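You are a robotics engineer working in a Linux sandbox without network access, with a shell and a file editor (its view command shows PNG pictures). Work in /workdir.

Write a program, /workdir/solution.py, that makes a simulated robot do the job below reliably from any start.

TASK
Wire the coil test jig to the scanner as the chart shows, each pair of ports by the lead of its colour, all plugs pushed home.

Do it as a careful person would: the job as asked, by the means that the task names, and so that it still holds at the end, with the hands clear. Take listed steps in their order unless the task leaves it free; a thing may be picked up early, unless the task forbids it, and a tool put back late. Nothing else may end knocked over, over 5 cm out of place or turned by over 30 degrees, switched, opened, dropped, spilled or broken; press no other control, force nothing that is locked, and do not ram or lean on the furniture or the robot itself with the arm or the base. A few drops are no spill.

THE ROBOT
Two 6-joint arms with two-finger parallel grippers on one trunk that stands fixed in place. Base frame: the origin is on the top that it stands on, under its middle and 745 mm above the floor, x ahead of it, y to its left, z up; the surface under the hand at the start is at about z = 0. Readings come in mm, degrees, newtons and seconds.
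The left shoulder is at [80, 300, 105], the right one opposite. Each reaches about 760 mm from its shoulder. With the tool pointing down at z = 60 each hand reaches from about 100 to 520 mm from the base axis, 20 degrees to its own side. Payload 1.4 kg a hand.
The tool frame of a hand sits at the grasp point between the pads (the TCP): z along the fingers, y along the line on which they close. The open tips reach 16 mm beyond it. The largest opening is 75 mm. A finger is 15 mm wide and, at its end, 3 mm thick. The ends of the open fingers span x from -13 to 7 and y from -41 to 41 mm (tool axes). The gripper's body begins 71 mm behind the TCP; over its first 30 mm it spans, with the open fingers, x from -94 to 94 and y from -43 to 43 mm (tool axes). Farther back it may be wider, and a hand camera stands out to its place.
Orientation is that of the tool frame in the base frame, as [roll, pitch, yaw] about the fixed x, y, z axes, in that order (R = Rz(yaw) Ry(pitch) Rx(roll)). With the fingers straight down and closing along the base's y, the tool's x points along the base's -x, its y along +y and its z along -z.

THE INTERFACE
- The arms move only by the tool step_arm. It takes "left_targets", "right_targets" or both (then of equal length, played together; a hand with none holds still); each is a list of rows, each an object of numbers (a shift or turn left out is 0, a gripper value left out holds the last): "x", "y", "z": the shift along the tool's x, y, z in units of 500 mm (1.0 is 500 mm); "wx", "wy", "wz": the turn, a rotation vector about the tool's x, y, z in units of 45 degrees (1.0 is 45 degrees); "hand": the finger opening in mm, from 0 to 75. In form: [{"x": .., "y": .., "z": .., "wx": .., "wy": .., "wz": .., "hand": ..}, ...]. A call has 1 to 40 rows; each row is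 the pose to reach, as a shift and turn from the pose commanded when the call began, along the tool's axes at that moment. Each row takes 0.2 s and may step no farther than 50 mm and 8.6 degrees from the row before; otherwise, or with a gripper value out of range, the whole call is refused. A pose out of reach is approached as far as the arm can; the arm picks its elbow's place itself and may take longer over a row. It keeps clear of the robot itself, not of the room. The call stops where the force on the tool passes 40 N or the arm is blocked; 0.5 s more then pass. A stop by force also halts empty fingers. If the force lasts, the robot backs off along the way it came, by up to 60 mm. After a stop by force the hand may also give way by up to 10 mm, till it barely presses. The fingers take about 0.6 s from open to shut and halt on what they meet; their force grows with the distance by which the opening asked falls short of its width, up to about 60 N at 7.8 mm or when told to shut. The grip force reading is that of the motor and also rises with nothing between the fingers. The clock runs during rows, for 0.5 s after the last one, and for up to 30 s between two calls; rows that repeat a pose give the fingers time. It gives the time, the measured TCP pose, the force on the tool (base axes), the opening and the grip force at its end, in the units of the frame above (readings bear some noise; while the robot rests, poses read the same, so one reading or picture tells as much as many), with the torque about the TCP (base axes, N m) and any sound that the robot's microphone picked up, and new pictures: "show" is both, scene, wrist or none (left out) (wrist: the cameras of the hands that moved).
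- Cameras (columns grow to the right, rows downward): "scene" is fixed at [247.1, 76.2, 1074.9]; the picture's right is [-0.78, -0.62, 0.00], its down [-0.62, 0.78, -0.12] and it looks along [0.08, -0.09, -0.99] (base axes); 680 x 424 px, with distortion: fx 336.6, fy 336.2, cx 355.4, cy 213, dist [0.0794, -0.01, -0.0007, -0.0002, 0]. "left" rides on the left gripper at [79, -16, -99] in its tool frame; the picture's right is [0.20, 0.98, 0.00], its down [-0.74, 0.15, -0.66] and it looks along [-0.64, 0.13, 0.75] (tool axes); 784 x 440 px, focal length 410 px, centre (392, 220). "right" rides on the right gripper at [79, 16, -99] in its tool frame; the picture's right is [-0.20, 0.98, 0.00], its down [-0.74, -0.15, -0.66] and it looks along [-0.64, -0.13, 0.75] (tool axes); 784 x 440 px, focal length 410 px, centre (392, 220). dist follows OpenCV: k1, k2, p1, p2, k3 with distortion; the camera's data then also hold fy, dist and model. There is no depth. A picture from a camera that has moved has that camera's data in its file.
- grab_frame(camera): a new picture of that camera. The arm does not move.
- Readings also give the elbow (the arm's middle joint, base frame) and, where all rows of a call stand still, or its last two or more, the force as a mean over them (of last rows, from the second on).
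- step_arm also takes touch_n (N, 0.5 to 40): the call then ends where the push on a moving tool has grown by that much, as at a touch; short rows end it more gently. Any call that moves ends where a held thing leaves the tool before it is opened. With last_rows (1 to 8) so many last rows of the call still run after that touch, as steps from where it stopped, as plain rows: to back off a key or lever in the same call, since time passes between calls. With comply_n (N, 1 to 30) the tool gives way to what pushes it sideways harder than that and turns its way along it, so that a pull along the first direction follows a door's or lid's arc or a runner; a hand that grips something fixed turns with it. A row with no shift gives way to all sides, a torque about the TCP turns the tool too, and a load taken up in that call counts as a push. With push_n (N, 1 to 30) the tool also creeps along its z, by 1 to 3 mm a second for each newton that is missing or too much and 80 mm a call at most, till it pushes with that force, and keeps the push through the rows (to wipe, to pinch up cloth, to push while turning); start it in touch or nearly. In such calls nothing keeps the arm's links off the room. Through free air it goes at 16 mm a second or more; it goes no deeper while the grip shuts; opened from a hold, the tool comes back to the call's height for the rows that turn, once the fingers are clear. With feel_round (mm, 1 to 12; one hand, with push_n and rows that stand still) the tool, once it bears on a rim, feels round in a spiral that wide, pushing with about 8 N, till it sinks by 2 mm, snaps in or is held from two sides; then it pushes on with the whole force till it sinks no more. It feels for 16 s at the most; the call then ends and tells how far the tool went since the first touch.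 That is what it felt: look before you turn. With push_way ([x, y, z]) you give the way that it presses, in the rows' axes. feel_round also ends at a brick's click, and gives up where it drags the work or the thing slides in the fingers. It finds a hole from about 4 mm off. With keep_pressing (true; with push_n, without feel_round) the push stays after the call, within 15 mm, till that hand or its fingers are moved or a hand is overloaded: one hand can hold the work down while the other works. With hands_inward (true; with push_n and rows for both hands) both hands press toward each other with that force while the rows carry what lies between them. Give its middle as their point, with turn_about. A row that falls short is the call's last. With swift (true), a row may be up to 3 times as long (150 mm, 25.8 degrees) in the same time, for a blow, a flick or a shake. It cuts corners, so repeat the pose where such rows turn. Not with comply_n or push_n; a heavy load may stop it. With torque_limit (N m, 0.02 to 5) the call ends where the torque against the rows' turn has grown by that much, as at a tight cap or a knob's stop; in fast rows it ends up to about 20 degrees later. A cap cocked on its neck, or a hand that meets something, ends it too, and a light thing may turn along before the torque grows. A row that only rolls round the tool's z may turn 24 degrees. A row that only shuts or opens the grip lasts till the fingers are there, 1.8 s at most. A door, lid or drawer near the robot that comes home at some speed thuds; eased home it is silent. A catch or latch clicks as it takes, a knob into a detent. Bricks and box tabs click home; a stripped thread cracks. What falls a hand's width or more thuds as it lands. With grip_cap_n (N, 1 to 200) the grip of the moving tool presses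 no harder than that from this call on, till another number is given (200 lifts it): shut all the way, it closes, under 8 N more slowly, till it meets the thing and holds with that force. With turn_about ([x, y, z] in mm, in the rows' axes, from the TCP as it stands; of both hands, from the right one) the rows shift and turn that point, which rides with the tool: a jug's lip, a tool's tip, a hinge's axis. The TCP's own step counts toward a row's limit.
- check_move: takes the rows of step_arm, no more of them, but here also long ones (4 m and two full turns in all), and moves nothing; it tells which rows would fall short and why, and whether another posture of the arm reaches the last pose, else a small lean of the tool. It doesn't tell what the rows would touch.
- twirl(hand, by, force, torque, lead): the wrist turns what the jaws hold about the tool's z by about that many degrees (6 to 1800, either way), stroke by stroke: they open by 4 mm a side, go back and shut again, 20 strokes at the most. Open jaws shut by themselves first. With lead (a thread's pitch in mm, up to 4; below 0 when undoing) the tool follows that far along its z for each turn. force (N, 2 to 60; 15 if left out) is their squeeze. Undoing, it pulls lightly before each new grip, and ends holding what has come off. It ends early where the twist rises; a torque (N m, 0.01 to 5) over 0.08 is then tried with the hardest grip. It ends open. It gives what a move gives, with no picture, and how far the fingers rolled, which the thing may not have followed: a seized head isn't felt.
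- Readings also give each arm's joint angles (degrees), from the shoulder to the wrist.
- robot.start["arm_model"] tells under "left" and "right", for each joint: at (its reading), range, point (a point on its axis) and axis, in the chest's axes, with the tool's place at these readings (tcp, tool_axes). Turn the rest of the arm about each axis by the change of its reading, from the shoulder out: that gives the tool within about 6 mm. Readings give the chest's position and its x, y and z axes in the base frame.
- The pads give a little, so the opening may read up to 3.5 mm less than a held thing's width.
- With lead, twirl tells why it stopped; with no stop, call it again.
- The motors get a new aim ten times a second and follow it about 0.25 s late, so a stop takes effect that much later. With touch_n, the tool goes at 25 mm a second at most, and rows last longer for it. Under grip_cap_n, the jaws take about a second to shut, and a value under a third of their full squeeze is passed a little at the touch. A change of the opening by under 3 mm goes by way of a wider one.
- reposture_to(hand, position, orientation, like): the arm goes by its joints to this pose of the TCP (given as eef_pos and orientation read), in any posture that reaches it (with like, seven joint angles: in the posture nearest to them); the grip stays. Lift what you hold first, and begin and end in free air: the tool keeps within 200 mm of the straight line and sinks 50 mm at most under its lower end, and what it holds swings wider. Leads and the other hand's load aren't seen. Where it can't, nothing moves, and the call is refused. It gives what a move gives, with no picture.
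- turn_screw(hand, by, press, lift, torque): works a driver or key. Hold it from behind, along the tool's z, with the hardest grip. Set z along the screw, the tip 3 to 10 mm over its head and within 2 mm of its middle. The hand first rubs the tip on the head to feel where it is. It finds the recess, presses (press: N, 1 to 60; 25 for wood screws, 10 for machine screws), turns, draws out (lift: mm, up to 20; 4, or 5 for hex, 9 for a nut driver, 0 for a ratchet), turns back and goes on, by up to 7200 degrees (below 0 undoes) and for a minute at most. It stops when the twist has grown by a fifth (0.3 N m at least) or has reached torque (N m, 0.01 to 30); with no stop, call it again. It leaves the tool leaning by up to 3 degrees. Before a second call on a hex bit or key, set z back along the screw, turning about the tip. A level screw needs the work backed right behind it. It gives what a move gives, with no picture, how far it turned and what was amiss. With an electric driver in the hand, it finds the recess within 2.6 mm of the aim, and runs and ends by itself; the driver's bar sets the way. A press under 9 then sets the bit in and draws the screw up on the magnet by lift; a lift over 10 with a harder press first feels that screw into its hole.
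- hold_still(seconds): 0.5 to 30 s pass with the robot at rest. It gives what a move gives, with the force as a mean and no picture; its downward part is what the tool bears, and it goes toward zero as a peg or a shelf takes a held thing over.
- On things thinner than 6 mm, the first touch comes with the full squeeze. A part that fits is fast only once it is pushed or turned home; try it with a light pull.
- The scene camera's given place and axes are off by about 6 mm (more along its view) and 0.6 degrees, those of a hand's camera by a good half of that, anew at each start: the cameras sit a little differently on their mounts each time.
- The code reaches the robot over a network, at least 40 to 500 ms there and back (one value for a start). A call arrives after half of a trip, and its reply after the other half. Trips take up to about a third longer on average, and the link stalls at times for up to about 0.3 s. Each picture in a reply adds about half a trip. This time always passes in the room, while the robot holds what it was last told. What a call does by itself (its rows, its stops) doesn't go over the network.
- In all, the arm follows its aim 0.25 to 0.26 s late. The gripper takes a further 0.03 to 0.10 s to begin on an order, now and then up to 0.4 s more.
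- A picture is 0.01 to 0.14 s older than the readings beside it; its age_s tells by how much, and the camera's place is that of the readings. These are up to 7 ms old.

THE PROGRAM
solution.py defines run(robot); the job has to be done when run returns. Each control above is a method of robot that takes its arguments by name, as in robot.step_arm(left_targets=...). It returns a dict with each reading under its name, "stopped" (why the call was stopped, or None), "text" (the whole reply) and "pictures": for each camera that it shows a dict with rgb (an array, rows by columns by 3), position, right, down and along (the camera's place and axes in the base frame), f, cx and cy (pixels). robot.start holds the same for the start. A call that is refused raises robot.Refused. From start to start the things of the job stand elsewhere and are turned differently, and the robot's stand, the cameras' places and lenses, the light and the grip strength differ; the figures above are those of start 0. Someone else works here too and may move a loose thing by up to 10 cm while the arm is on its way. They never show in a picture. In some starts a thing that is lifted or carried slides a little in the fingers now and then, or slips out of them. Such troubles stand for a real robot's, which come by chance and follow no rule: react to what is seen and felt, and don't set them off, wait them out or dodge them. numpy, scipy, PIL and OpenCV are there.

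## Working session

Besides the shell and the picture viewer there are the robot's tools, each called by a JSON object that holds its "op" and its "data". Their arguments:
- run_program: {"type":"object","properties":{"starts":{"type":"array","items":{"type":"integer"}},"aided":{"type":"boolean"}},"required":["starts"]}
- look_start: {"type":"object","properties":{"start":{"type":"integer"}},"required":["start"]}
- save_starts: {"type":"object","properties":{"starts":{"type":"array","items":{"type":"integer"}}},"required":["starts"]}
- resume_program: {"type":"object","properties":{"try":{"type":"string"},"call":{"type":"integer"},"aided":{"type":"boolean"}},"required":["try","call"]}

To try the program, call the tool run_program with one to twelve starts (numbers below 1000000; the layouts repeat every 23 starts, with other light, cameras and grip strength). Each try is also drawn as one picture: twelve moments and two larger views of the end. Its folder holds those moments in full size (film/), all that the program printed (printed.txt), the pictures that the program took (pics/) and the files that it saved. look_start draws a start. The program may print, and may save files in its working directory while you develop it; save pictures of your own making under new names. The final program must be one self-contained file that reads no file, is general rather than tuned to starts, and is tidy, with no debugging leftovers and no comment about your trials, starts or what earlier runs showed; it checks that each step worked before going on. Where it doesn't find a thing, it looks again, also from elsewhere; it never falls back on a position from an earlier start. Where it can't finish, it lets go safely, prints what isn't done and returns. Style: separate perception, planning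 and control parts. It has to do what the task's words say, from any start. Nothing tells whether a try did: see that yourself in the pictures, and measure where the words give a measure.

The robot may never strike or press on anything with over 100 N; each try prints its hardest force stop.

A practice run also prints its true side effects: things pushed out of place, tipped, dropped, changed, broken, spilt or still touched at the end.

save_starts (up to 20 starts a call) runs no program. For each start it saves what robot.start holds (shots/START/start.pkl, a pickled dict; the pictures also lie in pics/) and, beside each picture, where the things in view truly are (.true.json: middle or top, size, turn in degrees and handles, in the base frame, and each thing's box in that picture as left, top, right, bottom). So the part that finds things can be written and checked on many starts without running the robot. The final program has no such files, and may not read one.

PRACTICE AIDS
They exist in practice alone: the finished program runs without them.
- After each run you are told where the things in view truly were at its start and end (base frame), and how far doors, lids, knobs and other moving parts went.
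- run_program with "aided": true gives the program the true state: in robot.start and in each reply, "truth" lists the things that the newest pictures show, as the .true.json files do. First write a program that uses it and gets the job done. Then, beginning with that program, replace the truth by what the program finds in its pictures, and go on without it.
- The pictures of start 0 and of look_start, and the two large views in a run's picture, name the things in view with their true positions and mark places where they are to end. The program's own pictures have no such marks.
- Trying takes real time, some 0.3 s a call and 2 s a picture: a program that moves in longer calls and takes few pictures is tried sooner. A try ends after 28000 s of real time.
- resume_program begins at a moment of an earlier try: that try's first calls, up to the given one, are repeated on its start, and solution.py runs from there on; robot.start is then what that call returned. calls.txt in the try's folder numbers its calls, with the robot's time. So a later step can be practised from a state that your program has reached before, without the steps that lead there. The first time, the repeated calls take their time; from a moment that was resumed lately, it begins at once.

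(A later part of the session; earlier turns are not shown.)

```bash
cd /workdir && cat p/h_skills.py
```

```text
from g_control import *


# ---------------------------------------------------------------------------------------------
# Control: what one arm does with a plug
# ---------------------------------------------------------------------------------------------

CARRYING_LEG = 75.0
BARREL_WIDTHS, CABLE_WIDTHS = (9.5, 12.5), (0.3, 5.8)
PIN_LENGTH = PIN_END - BARREL_HALF
PIN_TIP = np.array([PIN_END, 0.0, 0.0])


class Hand:
    """One arm with its camera. held is the pose, in the tool frame, of the plug that it holds, and gripped
    what that was at first. origin is where the tool took the plug, as long as no other hand has the lead."""

    def __init__(self, arm, scene):
        self.arm, self.scene, self.planner = arm, scene, Planner(arm, scene)
        self.partner = self.held = self.gripped = self.colour = self.origin = self.width = None
        self.suspected = set()
        self.away = Pose((262, 392 * SIDE[arm.hand], 155), tool_axes(-68 * SIDE[arm.hand], 5))

    def say(self, *a): print(f"{self.arm.clock:7.1f} #{self.arm.robot.n - 1} {self.arm.hand[0]}", *[np.round(x, 1) if isinstance(x, (np.ndarray, float)) else x for x in a], flush=True) #dev

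    def make_way(self, goal):
        """Gets out of the way if the other hand is to come near."""
        if self.held is None and np.linalg.norm(self.arm.tool.p - goal.p) < 340 and np.linalg.norm(self.arm.tool.p - self.away.p) > 40:
            self.arm.travel(self.planner.route(self.planner.lowered(self.away)))

    def go(self, goal, opening=None, look=False):
        """Goes to a pose by a clear way; a trailing lead is drawn in short legs, so that a snag is felt in time."""
        leg = CARRYING_LEG if self.held and self.origin else np.inf
        self.partner.make_way(goal)
        try:
            self.arm.travel(self.planner.route(goal, self.held), opening, look, leg)
        except FellShort:
            self.partner.make_way(self.partner.arm.tool)
            self.arm.travel(self.planner.route(goal, self.held), opening, look, leg)

    def slide(self, goal, look=False, free=True, leg=np.inf):
        way = self.planner.line(self.arm.q, goal)
        if way is None:
            raise Trouble("a straight move is out of reach")
        self.arm.travel(way, look=look, leg=leg) if free else self.arm.creep(way, look)

    def servo(self, point, goal, free=True, look=True, **weights):
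        """A short move that brings a point of the tool to where it is at a goal pose."""
        if np.linalg.norm(goal(point) - self.arm.tool(point)) > 22:
            self.slide(goal, look, free)
        else:
            (self.arm.follow if free else self.arm.creep)([self.arm.correction(point, goal, **weights)], look=look)

    def rise(self, by, look=False):
        """Lifts the hand by a shift, or by as much of it as the arm can."""
        ways = (self.planner.line(self.arm.q, self.arm.tool.shifted(share * np.asarray(by))) for share in (1, 0.6, 0.3))
        self.arm.follow(next(filter(None, ways), [self.arm.q]), look=look)

    def inspect(self, colour, plug):
        """The exact poses of a loose plug and of any other of its colour, with their scores, from a look steeply down on it."""
        pose = self.planner.look_pose(plug.p, plug.heading)
        if pose is None:
            return [(plug, CLEAR_SIGHT)]
        self.go(pose, 40, look=True)
        view = self.arm.view()
        found = self.scene.plugs_in(view, colour, self.scene.enter(view))
        self.say("inspect", [(p.p.round(0).tolist(), round(p.heading), round(float(s), 2)) for p, s in found]) #dev
        if not found:
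            raise NotThere("the plug is not where it was seen")
        return found

    def come_round(self, step):
        """Lowers the open fingers round a plug under the camera's watch; gives its pose as last seen."""
        plug, grip, leeway = step.taken, step.grip, np.array([3.5 if step.box else 6, step.opening / 2 - 7.5])
        self.go((plug @ grip).shifted(UP * 25), step.opening, look=True)
        reach, down, heights = 8, False, [np.inf]
        for tries in range(9):
            view = self.arm.view()
            seen, share = track_plug(view, colour_masks(view)[self.colour], plug, reach)
            moved = plug.inv()(seen.p) #dev
            if share > (0.7 if reach == 4 and np.linalg.norm(seen.p - plug.p) > 7 else 0.3):
                plug, reach = Pose.level(*seen.p, seen.heading), 4
            elif reach > 4:
                raise Trouble("the plug is not under the fingers")
            along, across, height = plug.inv()(self.arm.tool(TOE)) - grip(TOE)
            self.say("track", moved, "share", round(share, 2), "miss", np.array([along, across, height])) #dev
            in_line = np.all(np.abs([along, across]) < leeway + np.array([0.4, 0.15]) * max(tries - 3, 0))
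            landed = down and heights[-1] - height < 1
            if in_line and height < (8.5 if landed else 3.2 if tries < 3 else 5.5):
                return plug
            heights.append(height)
            down = height < 15 and (in_line or height > 6) and abs(across) < leeway[1] + 0.5
            self.servo(TOE, (plug @ grip).shifted(UP * (0.5 if down else 11)), free=not down)
        raise Trouble("the fingers do not get round the plug")

    def close_on(self, least, most):
        """Shuts the fingers, with their tips bearing lightly on the table, on a thing of a width between two bounds."""
        lower = self.arm.correction(TOE, self.arm.tool.shifted(-UP * 6)) - self.arm.q
        self.arm.grip(0, bias=0.25 * lower + 0.6 * (self.arm.lead(lower) - self.arm.lead(0 * lower)))
        self.say("gripped", self.arm.opening) #dev
        self.width = self.arm.opening
        if not least < self.width < most:
            self.let_go()
            raise Trouble("the fingers did not close on the one thing alone")

    def check_alone(self, view):
        """Makes sure that no other cable is caught in the fingers. One that only seems to be is doubted just once."""
        if fingers_fouled(view, colour_masks(view), self.colour) and self.colour not in self.suspected:
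            self.suspected.add(self.colour)
            raise Trouble("another cable is caught in the fingers")

    def note_grip(self, seen, grip, creep):
        """Notes how a plug sits that was seen at a pose in the tool frame: the fingers centre it, and it creeps back a little."""
        pitch = turn_vector(grip.R @ seen.R)[1]
        self.held = self.gripped = Pose(seen.p * [1, 0, 1], grip.R.T @ turn([0, pitch, 0])) @ Pose((-creep, 0, 0))

    def pick(self, step):
        """Takes a plug by its barrel and lifts it, out from under any cable that lies over its pin."""
        self.colour = step.colour
        plug = self.come_round(step)
        seen = self.arm.tool.inv() @ plug
        self.close_on(*BARREL_WIDTHS)
        self.note_grip(seen, step.grip, 1.5)
        self.origin = self.arm.tool
        back = self.arm.tool.shifted(plug.R @ [-30, 0, 8])
        if self.scene.cables.cover(plug(PIN_ROOM)[None], but=self.colour)[0] > 0.08 and self.planner.fits(back, 4.0):
            self.say("draw back") #dev
            self.slide(back)
        self.rise(UP * 35, look=True)
        view = self.arm.view()
        self.check_hold(view)
        self.check_alone(view)

    def hoist(self, over):
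        """Lifts a lead by the plug in the fingers until it hangs free; gives where its other plug should be."""
        up, across = self.planner.hoist(over, self.held)
        self.partner.make_way(self.arm.tool)
        self.arm.travel(up, leg=2 * CARRYING_LEG)
        self.check_hold()
        self.say("hoisted", self.arm.tool.p, self.arm.force) #dev
        self.arm.travel(resampled([self.arm.q] + across, 21))
        self.check_hold()
        place = self.arm.tool(self.held([CONE_END, 0, 0])) - UP * (CABLE_LENGTH - CONE_END)
        return Pose(place, turn(UP * HANG_FACING * SIDE[self.arm.hand]) @ turn([0, 90, 0]))

    def pull(self, step):
        """Takes a piece of cable and draws it along, low over the table."""
        self.colour = step.colour
        self.go((step.taken @ step.grip).shifted(UP * 25), step.opening, look=True)
        view = self.arm.view()
        in_sight = sample(view.unhidden(self.scene.boxes()), view.pixels(step.taken(CABLE_LINE))).mean() > 0.4
        piece = track_cable(view, colour_masks(view)[self.colour], step.taken) if in_sight else step.taken
        if piece is None:
            raise Trouble("the cable is not under the fingers")
        self.say("cable off by", step.taken.inv()(piece.p)[1]) #dev
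        tool = piece @ step.grip
        self.servo(TOE, tool.shifted(UP * 10), look=False)
        self.slide(tool.shifted(-UP * 4), free=False)
        self.close_on(*CABLE_WIDTHS)
        try:
            self.rise(UP * PULL_HEIGHT, look=True)
            self.check_alone(self.arm.view())
            self.slide(tool.shifted(step.pull + UP * PULL_HEIGHT), leg=50)
        finally:
            self.say("pulled, opening", self.arm.opening) #dev
            self.let_go(step.opening)

    def check_hold(self, view=None):
        """Makes sure that the plug is still held; notes how it sits if a view shows that well, as it does not for the black one."""
        if self.arm.opening < 0.6 * self.width:
            self.held = None
            raise Trouble("the plug slipped out of the fingers")
        if view and self.colour in HUES:
            mask = colour_masks(view)[self.colour]
            held, share = max((held_plug(view, mask, guess) for guess in (self.held, self.gripped)), key=lambda fit: fit[1])
            self.say("  held", (self.held.inv() @ held)(PIN_TIP) - PIN_TIP, turn_vector(self.held.R.T @ held.R), "share", round(share, 2), "w", self.arm.opening) #dev
            if share > 0.33:
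                self.held = held

    def let_go(self, opening=GRIP_OPENING):
        self.held = None
        self.arm.grip(opening)
        self.rise(UP * 30)

    def lay(self, tool, run=110):
        """Lays the held plug on the table, with the tool at a pose. It is drawn there lengthwise,
        by up to a run, so that its cable does not swing it round."""
        starts = [tool @ self.held @ Pose((-run * share, 0, 20)) @ self.held.inv() for share in (1, 0.75, 0.5, 0.25, 0)]
        self.go(next((pose for pose in starts if self.planner.fits(pose, 10.0)), starts[-1]))
        self.check_hold()
        if run:
            self.slide(tool.shifted(UP * 15))
        self.slide(tool.shifted(UP * 1.5), free=False)
        self.let_go(30)

    def resting_places(self):
        """Poses of the tool at which the held plug may be laid down: where it came from, and clear places near by."""
        plug = self.arm.tool @ self.held
        poses, costs = stages(self.scene, self.colour, plug)
        order = np.argsort(costs + [max(np.linalg.norm(pose.p[:2] - plug.p[:2]) - 90, 0) / 15 for pose in poses])
        clear = (poses[k] @ USUAL_GRIP for k in order[:300] if self.planner.fits(poses[k] @ USUAL_GRIP, 12.0))
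        return [self.origin] * bool(self.origin) + list(itertools.islice(clear, 2))

    def put_back(self):
        """Lays down what the hand holds, or failing that lets go of it as low over the table as it can; ends clear of the table."""
        for place in self.resting_places() if self.held else ():
            if self.held:
                with contextlib.suppress(Trouble):
                    self.arm.wait(0.5)
                    self.check_hold()
                    self.lay(place, 0)
        if self.held:
            lows = (self.arm.tool.shifted(UP * (height - self.arm.tool(TOE)[2])) for height in (8, 25, 45))
            with contextlib.suppress(Trouble):
                self.slide(next((low for low in lows if self.planner.clearance(low, self.held) > 4), self.arm.tool), free=False)
        if self.held or self.arm.tool(TOE)[2] < TRAVEL_HEIGHT - 12:
            with contextlib.suppress(Trouble):
                self.let_go()


def go_together(goals):
    """Brings both hands to their poses at the same pace, as they must go when a lead hangs between them."""
    ways = {hand.arm: [hand.arm.q] + hand.planner.route(goal, hand.held) for hand, goal in goals.items()}
    count = int(1.5 * max(map(len, ways.values())))
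    play({arm: arm.aims_for(resampled(way, count)) for arm, way in ways.items()}, look=True)


class Catch:
    """Takes with one hand the plug that hangs from the other one, about at a guessed pose."""

    OPENING, GRIP = 36.0, Pose.placing(TOE, (-8.5, 0, -7), USUAL_GRIP.R)

    def __init__(self, hand, guess):
        self.hand, self.arm, self.guess = hand, hand.arm, guess
        hand.colour, hand.origin = hand.partner.colour, None

    def look(self):
        view = self.arm.view()
        return view, colour_masks(view)[self.hand.colour]

    def grip_on(self, plug, offset):
        """The tool's pose for a plug. It may lean to the side, which the fingers take out as they close."""
        return Pose(plug.p, self.guess.R) @ Pose(offset) @ self.GRIP

    def await_rest(self):
        """Watches the plug from the side until it has stopped swinging; gives its pose and the line of sight to it."""
        side = SIDE[self.arm.hand]
        self.hand.go(Pose(self.guess.p * [1, 1, 0] + [0, 110 * side, 200], tool_axes(-75 * side, 43)), 0)
        shifts, swing = patch_of(range(-100, 61, 3), range(-60, 61, 2)) @ self.guess.R.T, 0.0
        for _ in range(6):
            plugs = []
            for pause in (1.0 + min(swing / 3, 8), 0.5, 1.0):
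                self.arm.wait(pause)
                view, mask = self.look()
                plug, score = search_plug(view, mask, self.guess, shifts, [4, 4, 10, 0.01, 1, 8])
                self.hand.say("hanging", self.guess.inv()(plug.p), turn_vector(self.guess.R.T @ plug.R), "score", round(float(score), 2)) #dev
                plugs += [plug] * (score > 0.45).item()
            if not plugs:
                raise Trouble("no plug is seen to hang from the lead")
            ray = unit(plugs[-1].p - view.camera.p)
            swing = max(np.linalg.norm(np.cross(a.p - b.p, ray)) for a in plugs for b in plugs) if len(plugs) == 3 else 20.0
            if swing < 3:
                break
        return plugs[-1], ray

    def come_round(self, plug, ray):
        """Finds the plug from above, on the line of sight from the side, and brings the open fingers round it; gives its pose."""
        self.hand.go(self.hand.planner.lowered(self.grip_on(plug, (-25, 0, 50))), self.OPENING, look=True)
        shifts = np.array([ray * depth + plug.R[:, 1] * across for depth in range(-40, 41, 2) for across in range(-20, 21, 2)])
        before = plug #dev
        plug, score = search_plug(*self.look(), plug, shifts, [1, 4, 4, 0.01, 0.5, 2])
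        self.hand.say("from above", before.inv()(plug.p), turn_vector(self.guess.R.T @ plug.R), "score", round(float(score), 2)) #dev
        for tries, gap in enumerate((24, 9, 0, 0, 0, 0, 0, 0) if score > 0.4 else ()):
            self.hand.servo(TOE, self.grip_on(plug, (0, 0, gap)))
            seen, fits = fit_plug(*self.look(), plug, [0.3, 4, 4, 0.01, 0.2, 0.2], (4, 2.5, 1.5, 1))
            self.hand.say("catch", plug.inv()(seen.p), "share", round(fits.mean(), 2), "miss", seen.inv()(self.arm.tool(TOE)) - self.GRIP(TOE)) #dev
            if fits.mean() > 0.3:
                plug = seen
                if np.all(np.abs(plug.inv()(self.arm.tool(TOE)) - self.GRIP(TOE)) < np.array([2.5, 6, 2]) + 0.3 * max(tries - 3, 0)):
                    return plug
        raise Trouble("the fingers do not get round the hanging plug")

    def attempt(self):
        plug = self.come_round(*self.await_rest())
        seen = self.arm.tool.inv() @ plug
        self.arm.grip(0)
        self.hand.say("gripped", self.arm.opening) #dev
        self.hand.width = self.arm.opening
        if not BARREL_WIDTHS[0] < self.hand.width < BARREL_WIDTHS[1]:
            self.arm.grip(self.OPENING)
            raise Trouble("the fingers did not close on the hanging plug")
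        self.hand.note_grip(seen, self.GRIP, 1.0)

    def run(self):
        """Ends with the plug held, or else raises Trouble with the hand out of the way."""
        for _ in range(3):
            try:
                return self.attempt()
            except Trouble as trouble:
                self.hand.say("TROUBLE catch:", trouble) #dev
                self.hand.rise(self.guess.R[:, 2] * 50)
                self.hand.partner.arm.wait(0.5)
                self.hand.partner.check_hold()
        self.hand.make_way(self.arm.tool)
        raise NotCaught("the hanging plug could not be caught")


class Aim:
    """Where a port's hole may truly be, seen from where the pictures put it, given the tries that missed it."""

    OFFSETS = np.array(list(itertools.product(np.arange(-6, 6.1, 0.5), repeat=2)))
    CATCH = 1.7

    def __init__(self):
        self.odds = (1 + np.sum((self.OFFSETS / [1.3, 2.0]) ** 2, axis=1) / 4) ** -3

    def catches(self, offsets):
        return 1 / (1 + (np.linalg.norm(np.atleast_2d(offsets)[:, None] - self.OFFSETS, axis=2) / self.CATCH) ** 6)

    def best(self):
        return self.OFFSETS[np.argmax(self.catches(self.OFFSETS) @ self.odds)]

    def missed(self, offsets):
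        self.odds *= 1 - 0.9 * self.catches(offsets).max(axis=0)


class Insertion:
    """Plugs the plug that a hand holds into its port of a box."""

    NOSE_DOWN = 1.5
    """A held plug's outline makes it seem to point lower than it does, by about this angle."""

    def __init__(self, hand, box):
        self.hand, self.arm, self.box, self.panel = hand, hand.arm, box, hand.scene.panels[box]
        self.aim, self.drift, self.face_depth = Aim(), np.zeros(2), 1.0

    @property
    def port(self):
        return self.hand.scene.home(self.hand.colour, self.box) @ Pose((BARREL_HALF, 0, 0))

    def tip(self):
        """The pin's tip: its depth in the port and its offset from the port's middle."""
        return self.port.inv()(self.arm.tool(self.hand.held(PIN_TIP)))

    def pose(self, depth, offset=(0, 0), R=None):
        return Pose.placing(self.hand.held(PIN_TIP), self.port([depth, *offset]), self.in_line() if R is None else R)

    def in_line(self):
        """The tool's axes that put the pin as well in line with the port as the box leaves room for."""
        lean = turn_vector(self.hand.held.R.T @ PORT_GRIP.R.T) + [0, self.NOSE_DOWN, 0]
        for most in np.arange(12, -7, -1.5):
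            R = self.port.R @ turn(np.clip(lean, [-4, -7, -4], [4, most, 4])) @ PORT_GRIP.R
            if self.hand.planner.clearance(self.pose(PIN_LENGTH, R=R)) > 2:
                break
        if abs(lean[1] - np.clip(lean[1], -7, most)) > 4:
            raise Trouble("the plug sits askew in the fingers")
        return R

    def face_port(self):
        """Carries the plug to where the camera shows the panel, and finds that again."""
        poses = [self.pose(-gap, (0, rise)) for gap, rise in ((95, 28), (70, 28), (45, 20), (70, 50), (32, 12))]
        for pose in [pose for pose in poses if self.hand.planner.reach(pose) is not None and self.hand.planner.clearance(pose) > 8]:
            self.hand.go(pose, look=True)
            view = self.arm.view()
            self.hand.check_hold(view)
            before = self.panel.pose #dev
            if self.panel.locate(view, widely=True):
                self.hand.say("panel", before.inv()(self.panel.pose.p), turn_vector(before.R.T @ self.panel.pose.R)) #dev
                return
        raise Trouble(f"the {self.box} is not in sight")

    def line_up(self, gaps, offset):
        """Brings the pin's tip close before its port, by gaps that get smaller."""
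        for gap in gaps:
            self.hand.servo(self.hand.held(PIN_TIP), self.pose(-gap, offset + [0, 3 * (gap > 20)]),
                            weights=np.diag([0.5, 1, 1]) @ self.port.R.T, turn_weight=1.5 if gap > 10 else 0.7)
            view = self.arm.view()
            self.hand.check_hold(view if gap > 10 else None)
            found = self.panel.locate(view, widely=gap > 10)
            if not found and gap > 20:
                raise Trouble(f"the {self.box} is not in sight")
            tip = self.tip()
            self.hand.say("line", gap, "tip", tip, "lean", turn_vector(self.arm.tool.R @ self.in_line().T), "found" if found else "NOT FOUND") #dev
            if tip[0] > -8 and np.linalg.norm(tip[1:] - offset) < 1.8:
                break

    def press(self, depth, offset, force, R, leans=()):
        """Aims the pin at a depth and presses with a further force, by way of some leans; gives where the tip gets to."""
        def posture(at, lean=(0, 0)):
            q = self.hand.planner.reach(self.pose(at, offset, turn(self.port.R @ [0, *lean]) @ R), self.arm.q, margin=0.0)
            if q is None:
                raise Trouble("the port is out of reach")
            return q

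        beyond = self.arm.lead(posture(depth + 2) - posture(depth)) + self.arm.give(self.hand.held(PIN_TIP), force * self.port.R[:, 0])
        self.arm.send([posture(depth, lean) + beyond for lean in [*leans, (0, 0)]])
        self.hand.say("  push", depth, force, len(leans), self.tip(), "F", self.arm.force, "lean", turn_vector(self.arm.tool.R @ self.in_line().T), self.arm.opening, self.arm.heard) #dev
        self.hand.check_hold()
        return self.tip()

    def enters(self, offset):
        """Feels whether the pin goes into the hole, steering it toward an offset on the way."""
        R, path = self.arm.tool.R, []
        for depth, force in ((-1.5, 0), (1, 0), (3.5, 0), (6.5, 1.5), (9.5, 3), (12, 4)):
            for _ in range(3 if depth < 2 else 1):
                path.append(self.press(depth, offset + self.drift, force, R))
                miss = path[-1][1:] - offset
                self.drift = np.clip(self.drift - 0.6 * miss * (np.abs(miss) > 1) * (depth < 5), -6, 6)
                if np.linalg.norm(miss) < 2.2:
                    break
            if path[-1][0] > self.face_depth + 6.5:
                return True
            if depth - path[-1][0] > 7:
                break
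        self.face_depth = max(min(self.face_depth, path[-1][0] - 1.5), -4)
        self.aim.missed([tip[1:] for tip in path if tip[0] > path[-1][0] - 1.5])
        return False

    def snaps_home(self):
        """Pushes a pin that has entered on, rocking it where it sticks, until it is heard to snap in."""
        start = tip = self.tip()
        R, force, stalls = self.in_line(), 4.0, 0
        self.arm.heard = ""
        while stalls < 6 and tip[0] < start[0] + 17:
            leans = [(1.5 + stalls / 2) * np.array([np.cos(a), np.sin(a)]) for a in np.radians(range(0, 361, 60))] if stalls > 1 else []
            before, tip = tip, self.press(tip[0] + 3, start[1:], force, R, leans)
            if "snap" in self.arm.heard:
                return True
            stalls += tip[0] - before[0] < 1.3
            force = min(force + (2.5 if force < 7 or tip[0] - before[0] < 1.3 else 0), 13)
        self.aim.missed([start[1:]])
        return False

    def draw_out(self, gap):
        """Takes the pin straight back to a gap before the panel."""
        self.arm.relax()
        depth = self.tip()[0]
        if depth > -gap + 5:
            self.hand.slide(self.arm.tool.shifted(self.port.R[:, 0] * (-gap - depth)), free=False)

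    def goes_home(self):
        gaps, pushes = (32, 15, 5, 5), 0
        for _ in range(12):
            offset = self.aim.best()
            self.line_up(gaps, offset)
            entered = self.enters(offset)
            if entered and self.snaps_home():
                return True
            self.hand.say("MISSED", offset, entered) #dev
            pushes += entered
            if pushes > 2:
                break
            if entered:
                self.draw_out(14)
            gaps = (13, 5, 5)
        return False

    def run(self):
        """Ends with the plug home and let go, or else raises Trouble with the plug clear of the port."""
        self.face_port()
        self.arm.heard = ""
        try:
            home = self.goes_home()
        except Trouble as trouble:
            self.hand.say("in port:", trouble) #dev
            home = "snap" in self.arm.heard and self.tip()[0] > PIN_LENGTH - 8
        if not home:
            self.draw_out(25) if self.hand.held is not None else self.hand.let_go()
            raise Trouble("the plug does not go home")
        self.hand.scene.seated.add((self.hand.colour, self.box))
        self.hand.held = None
        self.arm.relax()
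        self.arm.grip(20)
        self.hand.rise(self.port.R @ [-10, 0, 28])
```

```bash
cd /workdir && cat p/f_plan.py
```

```text
from e_scene import *


# ---------------------------------------------------------------------------------------------
# Planning
# ---------------------------------------------------------------------------------------------

PLUGGING_TILTS, PORT_TILT = (44.5, 42.5, 40.5), 42.0
"""With these tilts, best first, the camera clears the table at the pick and the gripper clears the boxes at the ports."""
GRIP_OPENING, WEDGE_OPENING, CABLE_OPENING = 24.0, 20.0, 19.0
TRAVEL_HEIGHT, PULL_HEIGHT = 72.0, 14.0
POLE_CLEARANCE = 94.0
HOIST_HEIGHT, HANG_PLACE, HANG_FACING = 630.0, np.array([260.0, -40.0]), -72.0
"""Where the left hand hangs a lead, and the heading from which the right hand comes to its lower plug; mirrored for the right hand."""


def grip_pose(tilt=PLUGGING_TILTS[0], roll=0.0, reverse=False):
    """The tool's pose in the frame of a plug that lies on the table, with the fingertips just on the table."""
    R = tool_axes(180 * reverse, tilt, roll)
    tips = finger_corners(GRIP_OPENING - 4, 1)[0] @ R.T, finger_corners(GRIP_OPENING - 4, -1)[0] @ R.T
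    lowest = np.min(tips, axis=(0, 1))[2]
    middle = R @ (TOE if tilt > 25 else TOE - [5, 0, 0])
    height = max(middle[2] - lowest, 0) - BARREL_RADIUS
    along = -7.5 * (tilt in PLUGGING_TILTS)
    return Pose(np.array([along, -height * np.tan(np.radians(roll)) * (-1) ** reverse, height]) - middle, R)


def gripper_points(hand):
    """Points on the outside of the gripper and its camera, in the tool frame."""
    fingers = [finger_corners(GRIP_OPENING, side) for side in (1, -1)]
    fingers = [np.linspace(finger[:-1], finger[1:], 3, endpoint=False).reshape(-1, 3) for finger in fingers]
    body = [[47 * np.cos(a) - 45, 47 * np.sin(a), z] for a in np.radians(range(0, 360, 30)) for z in (-71, -100, -135, -180)]
    camera = list(itertools.product((74, 104), np.array([-16, 16]) - 16 * SIDE[hand], (-130, -100)))
    return np.vstack([*fingers, body, camera])


class Planner:
    """Poses and ways for one arm that are within its reach and clear of the things round it."""

    def __init__(self, arm, scene):
        self.arm, self.scene = arm, scene
        self.points = gripper_points(arm.hand)

    def twist(self, tool):
        """The bearing of the wrist from the shoulder, and about how far the hand is turned from it."""
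        bearing = heading_of(tool([-45, 0, -165]) - self.arm.model.chain.points[0])
        return bearing, wrap(heading_of(tool.R[:, 1]) - 90 - bearing)

    def reach(self, tool, seed=None, margin=3.0):
        """Joint angles for a pose of the tool, or None."""
        if seed is None:
            bearing, side = self.twist(tool)[0], SIDE[self.arm.hand]
            pitch, yaw, roll = Rotation.from_matrix(turn(-UP * bearing) @ tool.R @ tool_axes(0, 0).T).as_euler("YXZ", degrees=True)
            seed = np.array([-side * bearing, 15, 90, np.clip(75 + pitch, -60, 80), 90 + side * yaw, np.clip(side * roll, -100, 100)])
        q = self.arm.model.joints(tool, seed)
        if self.arm.model.chain.margin(q) < margin:
            return None
        elbow, wrist = self.arm.model.chain.frames(q)[2][2:4]
        return q if np.linalg.norm(np.linspace(elbow, wrist, 12)[:, :2], axis=1).min() > POLE_CLEARANCE + 2 * margin else None

    def clearance(self, tool, held=None):
        """The least distance of the gripper, and of a plug in it, from boxes, seated plugs and the robot."""
        points = tool(self.points if held is None else np.vstack([self.points, held([[PIN_END, 0, 0], [0, 0, 0]])]))
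        x, y, z = points.T
        gaps = [np.hypot(x, y) - np.where(z < 90, 50, 35), np.hypot(x - 60, np.abs(y) - 300) - 60 + np.maximum(z - 150, 0)]
        for panel in self.scene.panels.values():
            low, high = panel.pose.inv()(panel.corners())[[0, -1]]
            beyond = np.abs(panel.pose.inv()(points) - (low + high) / 2) - (high - low) / 2
            gaps.append(np.linalg.norm(np.maximum(beyond, 0), axis=1) + np.minimum(beyond.max(axis=1), 0))
        for end in self.scene.seated:
            local = self.scene.home(*end).inv()(points)
            local[:, 0] -= np.clip(local[:, 0], CONE_END - 10, BARREL_HALF)
            gaps.append(np.linalg.norm(local, axis=1) - BARREL_RADIUS)
        gaps.append(290 + SIDE[self.arm.hand] * y)
        return np.min(gaps)

    def fits(self, tool, clear, margin=3.0):
        """Whether the tool can come down to a pose from above, that far clear of things and of the joints' limits."""
        poses = [tool.shifted(UP * height) for height in (0, 20, 40)]
        if min(self.clearance(pose) for pose in poses) < clear:
            return False
        q = self.reach(tool, margin=margin)
        return q is not None and self.reach(poses[-1], q) is not None

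    def line(self, q, goal, length=12.0):
        """Joint angles along a straight line from a posture to a pose of the tool, or None."""
        way = [q]
        for pose in self.arm.model.tool(q).steps_to(goal, length, 5.0):
            way.append(self.reach(pose, way[-1], margin=1.5))
            if way[-1] is None:
                return None
        return way[1:]

    def raised(self, q):
        """The way straight up from a posture to the height at which the hand travels."""
        tool = self.arm.model.tool(q)
        rise = TRAVEL_HEIGHT - tool(self.points)[:, 2].min()
        for share, back in ((1, 0), (1, 20), (0.7, 0), (0.7, 30), (0.4, 0)) if rise > 3 else ():
            goal = tool.shifted(UP * rise * share - back * unit(tool.R[:, 2] * [1, 1, 0] + 1e-6))
            way = self.line(q, goal, 25.0)
            if way and self.clearance(goal) > min(self.clearance(tool), 10) - 3:
                return way
        return []

    def paced(self, corners):
        """A way through postures, the first left out, in steps as long as a row may be, but shorter at its ends."""
        tools = [self.arm.model.tool(q) for q in corners]
        sizes = [max(np.linalg.norm(b.p - a.p) / 38, np.linalg.norm(turn_vector(a.R.T @ b.R)) / 7.4, 1e-6) for a, b in zip(tools, tools[1:])]
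        marks = np.cumsum([0, *np.maximum(sizes, np.abs(np.diff(corners, axis=0)).max(axis=1) / 8)])
        stops = [*np.linspace(0.5, marks[-1] - 0.4, int(marks[-1] + 1.1)), marks[-1]] if marks[-1] > 1 else [marks[-1]]
        return list(np.transpose([np.interp(stops, marks, angles) for angles in np.transpose(corners)]))

    def route(self, goal, held=None):
        """Joint angles along a way to a pose: up, across and down."""
        end = self.reach(goal, margin=1.5)
        if end is None:
            raise Trouble("a pose is out of reach")
        up, down = [self.arm.q] + self.raised(self.arm.q), self.raised(end)[::-1] + [end]
        ends = [self.arm.model.tool(q) for q in (up[-1], down[0])]
        floor = min(TRAVEL_HEIGHT, *(tool(self.points)[:, 2].min() for tool in ends)) - 10
        needed = min(15, *(self.clearance(tool, held) - 2 for tool in ends))
        ways = []
        for dx, dz in ((0, 0), (0, 25), (-40, 15), (40, 15), (-80, 25), (80, 25), (0, 60), (-60, 60), (-130, 40), (130, 40)):
            between = [up[-1] + share * (down[0] - up[-1]) for share in (0.15, 0.5, 0.85)]
            between = [self.reach(self.arm.model.tool(q).shifted([dx, 0, dz]), q, margin=1.5) for q in between]
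            if all(q is not None for q in between):
                way = self.paced([up[-1], *between, down[0]])
                tools = [self.arm.model.tool(q) for q in way]
                spare = min(min(self.clearance(tool, held) - needed, tool(self.points)[:, 2].min() - floor) for tool in tools)
                ways.append((spare, way))
                if spare >= 0:
                    break
        spare, way = max(ways, key=lambda item: item[0], default=(-np.inf, None))
        if spare < -10:
            raise Trouble("there is no clear way")
        return up[1:] + way + down[1:]

    def aloft(self, x, y, z):
        """A pose that faces away from the shoulder and turns a plug's pin up as it gets higher."""
        bearing = heading_of([x, y, z] - self.arm.model.chain.points[0])
        return Pose((x, y, z), tool_axes(bearing, np.interp(z, (150, 300, 500, HOIST_HEIGHT), (44, 58, 97, 128))))

    def hoist(self, over, held):
        """Joint angles along a way up above a point, and on from there to where a lead is hung for the other hand."""
        side = SIDE[self.arm.hand]
        foot = np.array([np.clip(over[0], 230, 350), side * np.clip(side * over[1], -60, 260)])
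        top = np.array([min(foot[0], 300), side * min(side * foot[1], 220)])
        heights = (200, 300, 400, 480, 560, HOIST_HEIGHT)
        poses = [self.aloft(*place, z) for place, z in zip(np.linspace(foot, top, len(heights)), heights)]
        poses += [self.aloft(*place, HOIST_HEIGHT) for place in np.linspace(top, HANG_PLACE * [1, side], 4)[1:]]
        corners = [self.reach(pose, margin=1.5) for pose in poses]
        if any(q is None for q in corners):
            raise Trouble("the lead cannot be hoisted")
        return self.route(poses[0], held) + self.paced(corners[:len(heights)]), self.paced(corners[len(heights) - 1:])

    def lowered(self, tool):
        """A high pose, lowered as far as it takes to bring it within reach."""
        return next((lower for lower in (tool.shifted(-UP * by) for by in range(0, 50, 6)) if self.reach(lower) is not None), tool)

    def look_pose(self, point, heading):
        """A pose from which the camera looks steeply down on a point, facing a heading if it can."""
        for swing in (0, -25, 25, -50, 50, -80, 80, -120, 120, 180):
            for tilt, back, height in ((10, 30, 88), (22, 50, 88), (22, 85, 100)):
                R = tool_axes(heading + swing, tilt)
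                tool = Pose(point * [1, 1, 0] + turn(UP * (heading + swing)) @ [-back, 0, height], R)
                if self.clearance(tool) > 18 and self.reach(tool) is not None:
                    return tool
        return None

    def can_insert(self, colour, box):
        tool = self.scene.home(colour, box) @ Pose((12, 0, 0)) @ PORT_GRIP
        return self.reach(tool, margin=4.0) is not None and self.reach(tool.shifted(UP * 35)) is not None


FINGER_ROOM = patch_of(np.arange(-13, 2, 2), [-15, -13, -11, 11, 13, 15])
WEDGE_ROOMS = patch_of(np.arange(-13, 2, 2), [-9, -7]), patch_of(np.arange(-13, 2, 2), [11, 14, 17, 20])
BARREL_TOP = patch_of(np.arange(-16, 17, 2), [-3, 0, 3])
PIN_ROOM = patch_of(np.arange(16, 37, 2), [-3, 0, 3])
STAGE_ROOM = patch_of(np.arange(-30, 31, 4), np.arange(-20, 21, 4))
CABLE_LINE = patch_of(np.arange(-10, 11, 2), [0])
CABLE_ROOM = patch_of(np.arange(-10, 11, 2), [-14, -11, -8, -6, 6, 8, 11, 14])
USUAL_GRIP, PORT_GRIP = grip_pose(), grip_pose(PORT_TILT)
BARREL_GRIPS = [grip_pose(tilt, roll, reverse) for roll in (0, 18, -18) for reverse in (False, True) for tilt in (PLUGGING_TILTS[0], 20, 0)]
CABLE_GRIPS = [grip_pose(tilt, 0, reverse).shifted(UP * (BARREL_RADIUS - CABLE_RADIUS)) for tilt in (0, 20, 38) for reverse in (False, True)]


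Step = collections.namedtuple("Step", "hand colour taken grip opening box stage pull", defaults=(None,) * 5)
"""What to do with a loose plug: plug it into a box, lay it at a stage, which is a better place, or pull it
along by its cable. Taken is the pose of the plug or of the piece of cable, and grip the tool's pose on that."""


def finger_place(scene, colour, plug):
    """Where the fingers meet the least at a plug: how covered that place is, its shift from the usual one and the opening.
    If something lies close on one side, the finger there goes down along the barrel and wedges in between."""
    cover, options = scene.cables.cover, []
    for slide in (0, -2, 2):
        place = plug @ Pose((slide, 0, 0))
        options.append((cover(place(FINGER_ROOM)[None])[0] + 0.03 * abs(slide), [slide, 0, 0], GRIP_OPENING))
        for side in (1, -1):
            tight, wide = (place(room * [1, side, 1])[None] for room in WEDGE_ROOMS)
            covered = 0.5 * cover(tight, but=colour)[0] + 0.6 * cover(wide)[0]
            options.append((covered + 0.17 + 0.03 * abs(slide), [slide, 4.5 * side, 0], WEDGE_OPENING))
    return min(options, key=lambda option: option[0])


def crowding(scene, colour, plug):
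    """How much other things lie over and beside a plug; from 1 on, the fingers cannot take it alone."""
    return max(scene.cables.cover(plug(BARREL_TOP)[None], but=colour)[0] / 0.07, finger_place(scene, colour, plug)[0] / 0.3)


def stages(scene, colour, plug):
    """Places to lay a plug down, each with a cost that is low where the table is clear and the way is short."""
    poses = [Pose.level(x, y, BARREL_RADIUS, heading) for x in range(200, 361, 20) for y in range(-300, 301, 20)
             for heading in (0, -15, 15, -30, 30, -50, 50, -75, 75, -100, 100)]
    poses = [pose for pose in poses if scene.tether(colour, pose([CONE_END - 30, 0, 0])) < CABLE_LENGTH - 130]
    places = np.array([pose(STAGE_ROOM) for pose in poses])
    costs = 10 * scene.cables.cover(places, but=colour) + 3 * scene.cables.cover(places)
    return poses, costs + [np.linalg.norm(pose.p - plug.p) / 1000 + abs(wrap(pose.heading - plug.heading)) / 150 for pose in poses]


def pulls(scene, colour, plug, piece, length):
    """Shifts of a piece of cable, at a length behind its plug, that draw the plug out backward to a clear place; each with a cost."""
    options, places = [], []
    for swing, distance in itertools.product((0, -25, 25, -50, 50, -80, 80), (60, 90, 120, 150)):
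        shift = turn(UP * (heading_of(piece.p - plug.p) + swing)) @ [distance, 0, 0]
        end = piece.p + shift
        behind = plug.p - end
        rest = Pose.level(*end + unit(behind) * min(length, np.linalg.norm(behind)), heading_of(behind))
        if scene.tether(colour, end) < max(CABLE_LENGTH - length - 50, scene.tether(colour, piece.p)):
            x, y, _ = rest.p
            astray = max(x - 370, 170 - x, abs(y) - 330, 0) / 30 + max(abs(rest.heading) - 100, 0) / 150
            options.append((shift, astray + max(70 - np.linalg.norm(rest.p - plug.p), 0) / 20 + abs(swing) / 120 + distance / 400))
            places.append(rest(STAGE_ROOM))
    covers = scene.cables.cover(np.array(places), but=colour) if places else []
    return [(shift, cost + 10 * cover) for (shift, cost), cover in zip(options, covers)]


class Strategy:
    """Chooses the next step, and learns from the steps that did not work."""

    def __init__(self, planners, scene):
        self.planners, self.scene = planners, scene
        self.failed, self.steps, self.uncaught = [], [], []

    def failures_at(self, colour, plug):
        return [step for step, place in self.failed if step.colour == colour and np.linalg.norm(place - plug.p) < 30]

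    def just_laid(self, colour, plug):
        return any(step.colour == colour and step.stage and np.linalg.norm(step.stage.p - plug.p) < 60 for step in self.steps[-1:])

    def detours(self, colour):
        """The steps that have been spent on a lead since one of its plugs was last taken to a port."""
        return list(itertools.takewhile(lambda step: not step.box, (step for step in self.steps[::-1] if step.colour == colour)))

    def urgency(self, colour):
        """How soon a lead should be dealt with. One that is begun is finished first. Of the others, those go first
        that lie near the boxes, lest the finished ones cover them, and above all those that would be shut in."""
        plugs = [plug for plug, _ in self.scene.loose[colour]]
        course = np.array([piece.p for plug in plugs for piece in self.scene.cables.trace(colour, plug, 230)])
        shut_in = np.clip(1 + self.scene.under_roof(course).min() / 50, 0, 1)
        begun = len(self.scene.open_ends(colour)) == 1 or any(step.colour == colour for step in self.steps[-1:])
        setbacks = sum(step.colour == colour for step, _ in self.failed) / 3 + max(len(self.detours(colour)) - 3, 0)
        return max(plug.p[0] for plug in plugs) / 100 + 2.5 * shut_in + 0.3 * (colour == "black") + 4 * begun - setbacks

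    def effort(self, colour, plug, score):
        """How hard a plug is to take."""
        crowd = crowding(self.scene, colour, plug)
        return (0.5 * min(crowd, 1) + 0.5 * (crowd > 1) + 0.5 * (not self.direct(colour, plug, self.inserters(colour))) + plug.p[0] / 500
                + len(self.failures_at(colour, plug)) / 2 - 3 * self.just_laid(colour, plug) + 4 * max(0.7 - score, 0))

    def by_effort(self, colour, found, expected):
        """Plugs of a lead that a close look has found, the easiest first; the one that was expected counts for a little more."""
        return [plug for plug, _ in sorted(found, key=lambda item: self.effort(colour, *item) + np.linalg.norm(item[0].p - expected.p) / 200)]

    def ranked_plugs(self):
        """The loose plugs, best first."""
        urgency = {colour: self.urgency(colour) for colour, found in self.scene.loose.items() if found}
        plugs = [(self.effort(colour, *item) - urgency[colour], colour, item[0]) for colour in urgency for item in self.scene.loose[colour]]
        self.rank = [(c[:3], int(p.p[0]), round(float(urgency[c]), 1), round(float(k + urgency[c]), 1)) for k, c, p in sorted(plugs, key=lambda item: item[0])] #dev
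        return [item[1:] for item in sorted(plugs, key=lambda item: item[0])]

    def hands_for(self, plug):
        return sorted(HANDS, key=lambda hand: SIDE[hand] * (plug.heading - plug.p[1] / 4))

    def two_handed(self, colour):
        """Whether both plugs of a lead are to be held at once, so that it neither trails nor twists."""
        return len(self.scene.open_ends(colour)) == 2 and self.uncaught.count(colour) < 2

    def inserters(self, colour):
        """Which hand may put a plug of a lead into which box: pairs within reach, but for those that keep failing."""
        if self.two_handed(colour):
            return [(hand, self.scene.box_beside(hand)) for hand in HANDS]
        pairs = [(hand, box) for hand in HANDS for box in self.scene.open_ends(colour) if self.planners[hand].can_insert(colour, box)]
        counts = [sum((step.hand, step.box, step.colour) == (hand, box, colour) for step, _ in self.failed) for hand, box in pairs]
        return [pair for pair, count in zip(pairs, counts) if count <= min(counts) + 1]

    def direct(self, colour, plug, inserters):
        """A step in which one arm picks a plug up and plugs it in, or None."""
        _, shift, opening = finger_place(self.scene, colour, plug)
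        for tilt, hand, (inserter, box) in itertools.product(PLUGGING_TILTS, self.hands_for(plug), inserters):
            grip = grip_pose(tilt).shifted(shift)
            if hand == inserter and self.planners[hand].fits(plug @ grip, 4.0):
                return Step(hand, colour, plug, grip, opening, box=box)
        return None

    def holds(self, colour, taken, grips, opening):
        """Up to three steps, as yet without an aim, in which a hand takes a thing with one of some grips."""
        steps = (Step(hand, colour, taken, grip, opening) for grip in grips for hand in self.hands_for(taken))
        return list(itertools.islice((step for step in steps if self.planners[step.hand].fits(taken @ step.grip, 4.0)), 3))

    def move(self, colour, plug, inserters):
        """A step that lays a plug where it can be picked up for a port, or else for a further move; or None."""
        _, shift, opening = finger_place(self.scene, colour, plug)
        steps = self.holds(colour, plug, [grip.shifted(shift) for grip in BARREL_GRIPS], opening)
        poses, costs = stages(self.scene, colour, plug)
        spare = lambda planner, tool: 115 - abs(planner.twist(tool)[1])
        for takers in [self.planners[hand] for hand in dict(inserters)], self.planners.values():
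            for step in steps if takers else ():
                giver = self.planners[step.hand]
                giving = np.array([spare(giver, pose @ step.grip) for pose in poses])
                taking = np.array([max(spare(taker, pose @ USUAL_GRIP) for taker in takers) for pose in poses])
                order = np.argsort(costs + np.maximum(70 - taking, 0) / 25)
                for stage in [poses[k] for k in order if giving[k] > 0 and taking[k] > 10][:150]:
                    if giver.fits(stage @ step.grip, 15.0) and any(taker.fits(stage @ USUAL_GRIP, 15.0, 7.0) for taker in takers):
                        return step._replace(stage=stage)
        return None

    def by_barrel(self, colour, plug):
        inserters = self.inserters(colour)
        return self.direct(colour, plug, inserters) or self.move(colour, plug, inserters)

    def by_cable(self, colour, plug):
        """A step that draws a plug out by a clear piece of its cable, or None."""
        cables, options = self.scene.cables, []
        tried = [step.taken.p for step in self.failures_at(colour, plug) if step.pull is not None]
        for count, piece in list(enumerate(cables.trace(colour, plug, 240)))[3:-2:2]:
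            length = count * cables.STEP - CONE_END
            flaws = (7 * cables.cover(piece(CABLE_ROOM)[None])[0] - 3 * cables.values(cables.layers[colour], piece(CABLE_LINE)).mean()
                     + length / 120 + sum(np.linalg.norm(piece.p - place) < 20 for place in tried))
            options += [(flaws + cost, piece, shift) for shift, cost in pulls(self.scene, colour, plug, piece, length)]
        holds = {}
        for _, piece, shift in sorted(options, key=lambda option: option[0])[:200]:
            if piece not in holds:
                holds[piece] = self.holds(colour, piece, CABLE_GRIPS, CABLE_OPENING)
            for step in holds[piece]:
                if all(self.planners[step.hand].fits((piece @ step.grip).shifted(shift * share + UP * PULL_HEIGHT), 8.0) for share in (1, 0.5)):
                    return step._replace(pull=shift)
        return None

    def plan(self, colour, plug):
        """The step for a loose plug, or None. One that is hemmed in is drawn out; failures count against their way."""
        lessons = sum(0.7 if step.pull is None else -0.7 for step in self.failures_at(colour, plug))
        lessons -= 0.3 * sum(step.pull is not None for step in self.detours(colour))
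        first, second = (self.by_cable, self.by_barrel) if crowding(self.scene, colour, plug) + lessons > 1 else (self.by_barrel, self.by_cable)
        return first(colour, plug) or second(colour, plug)
```

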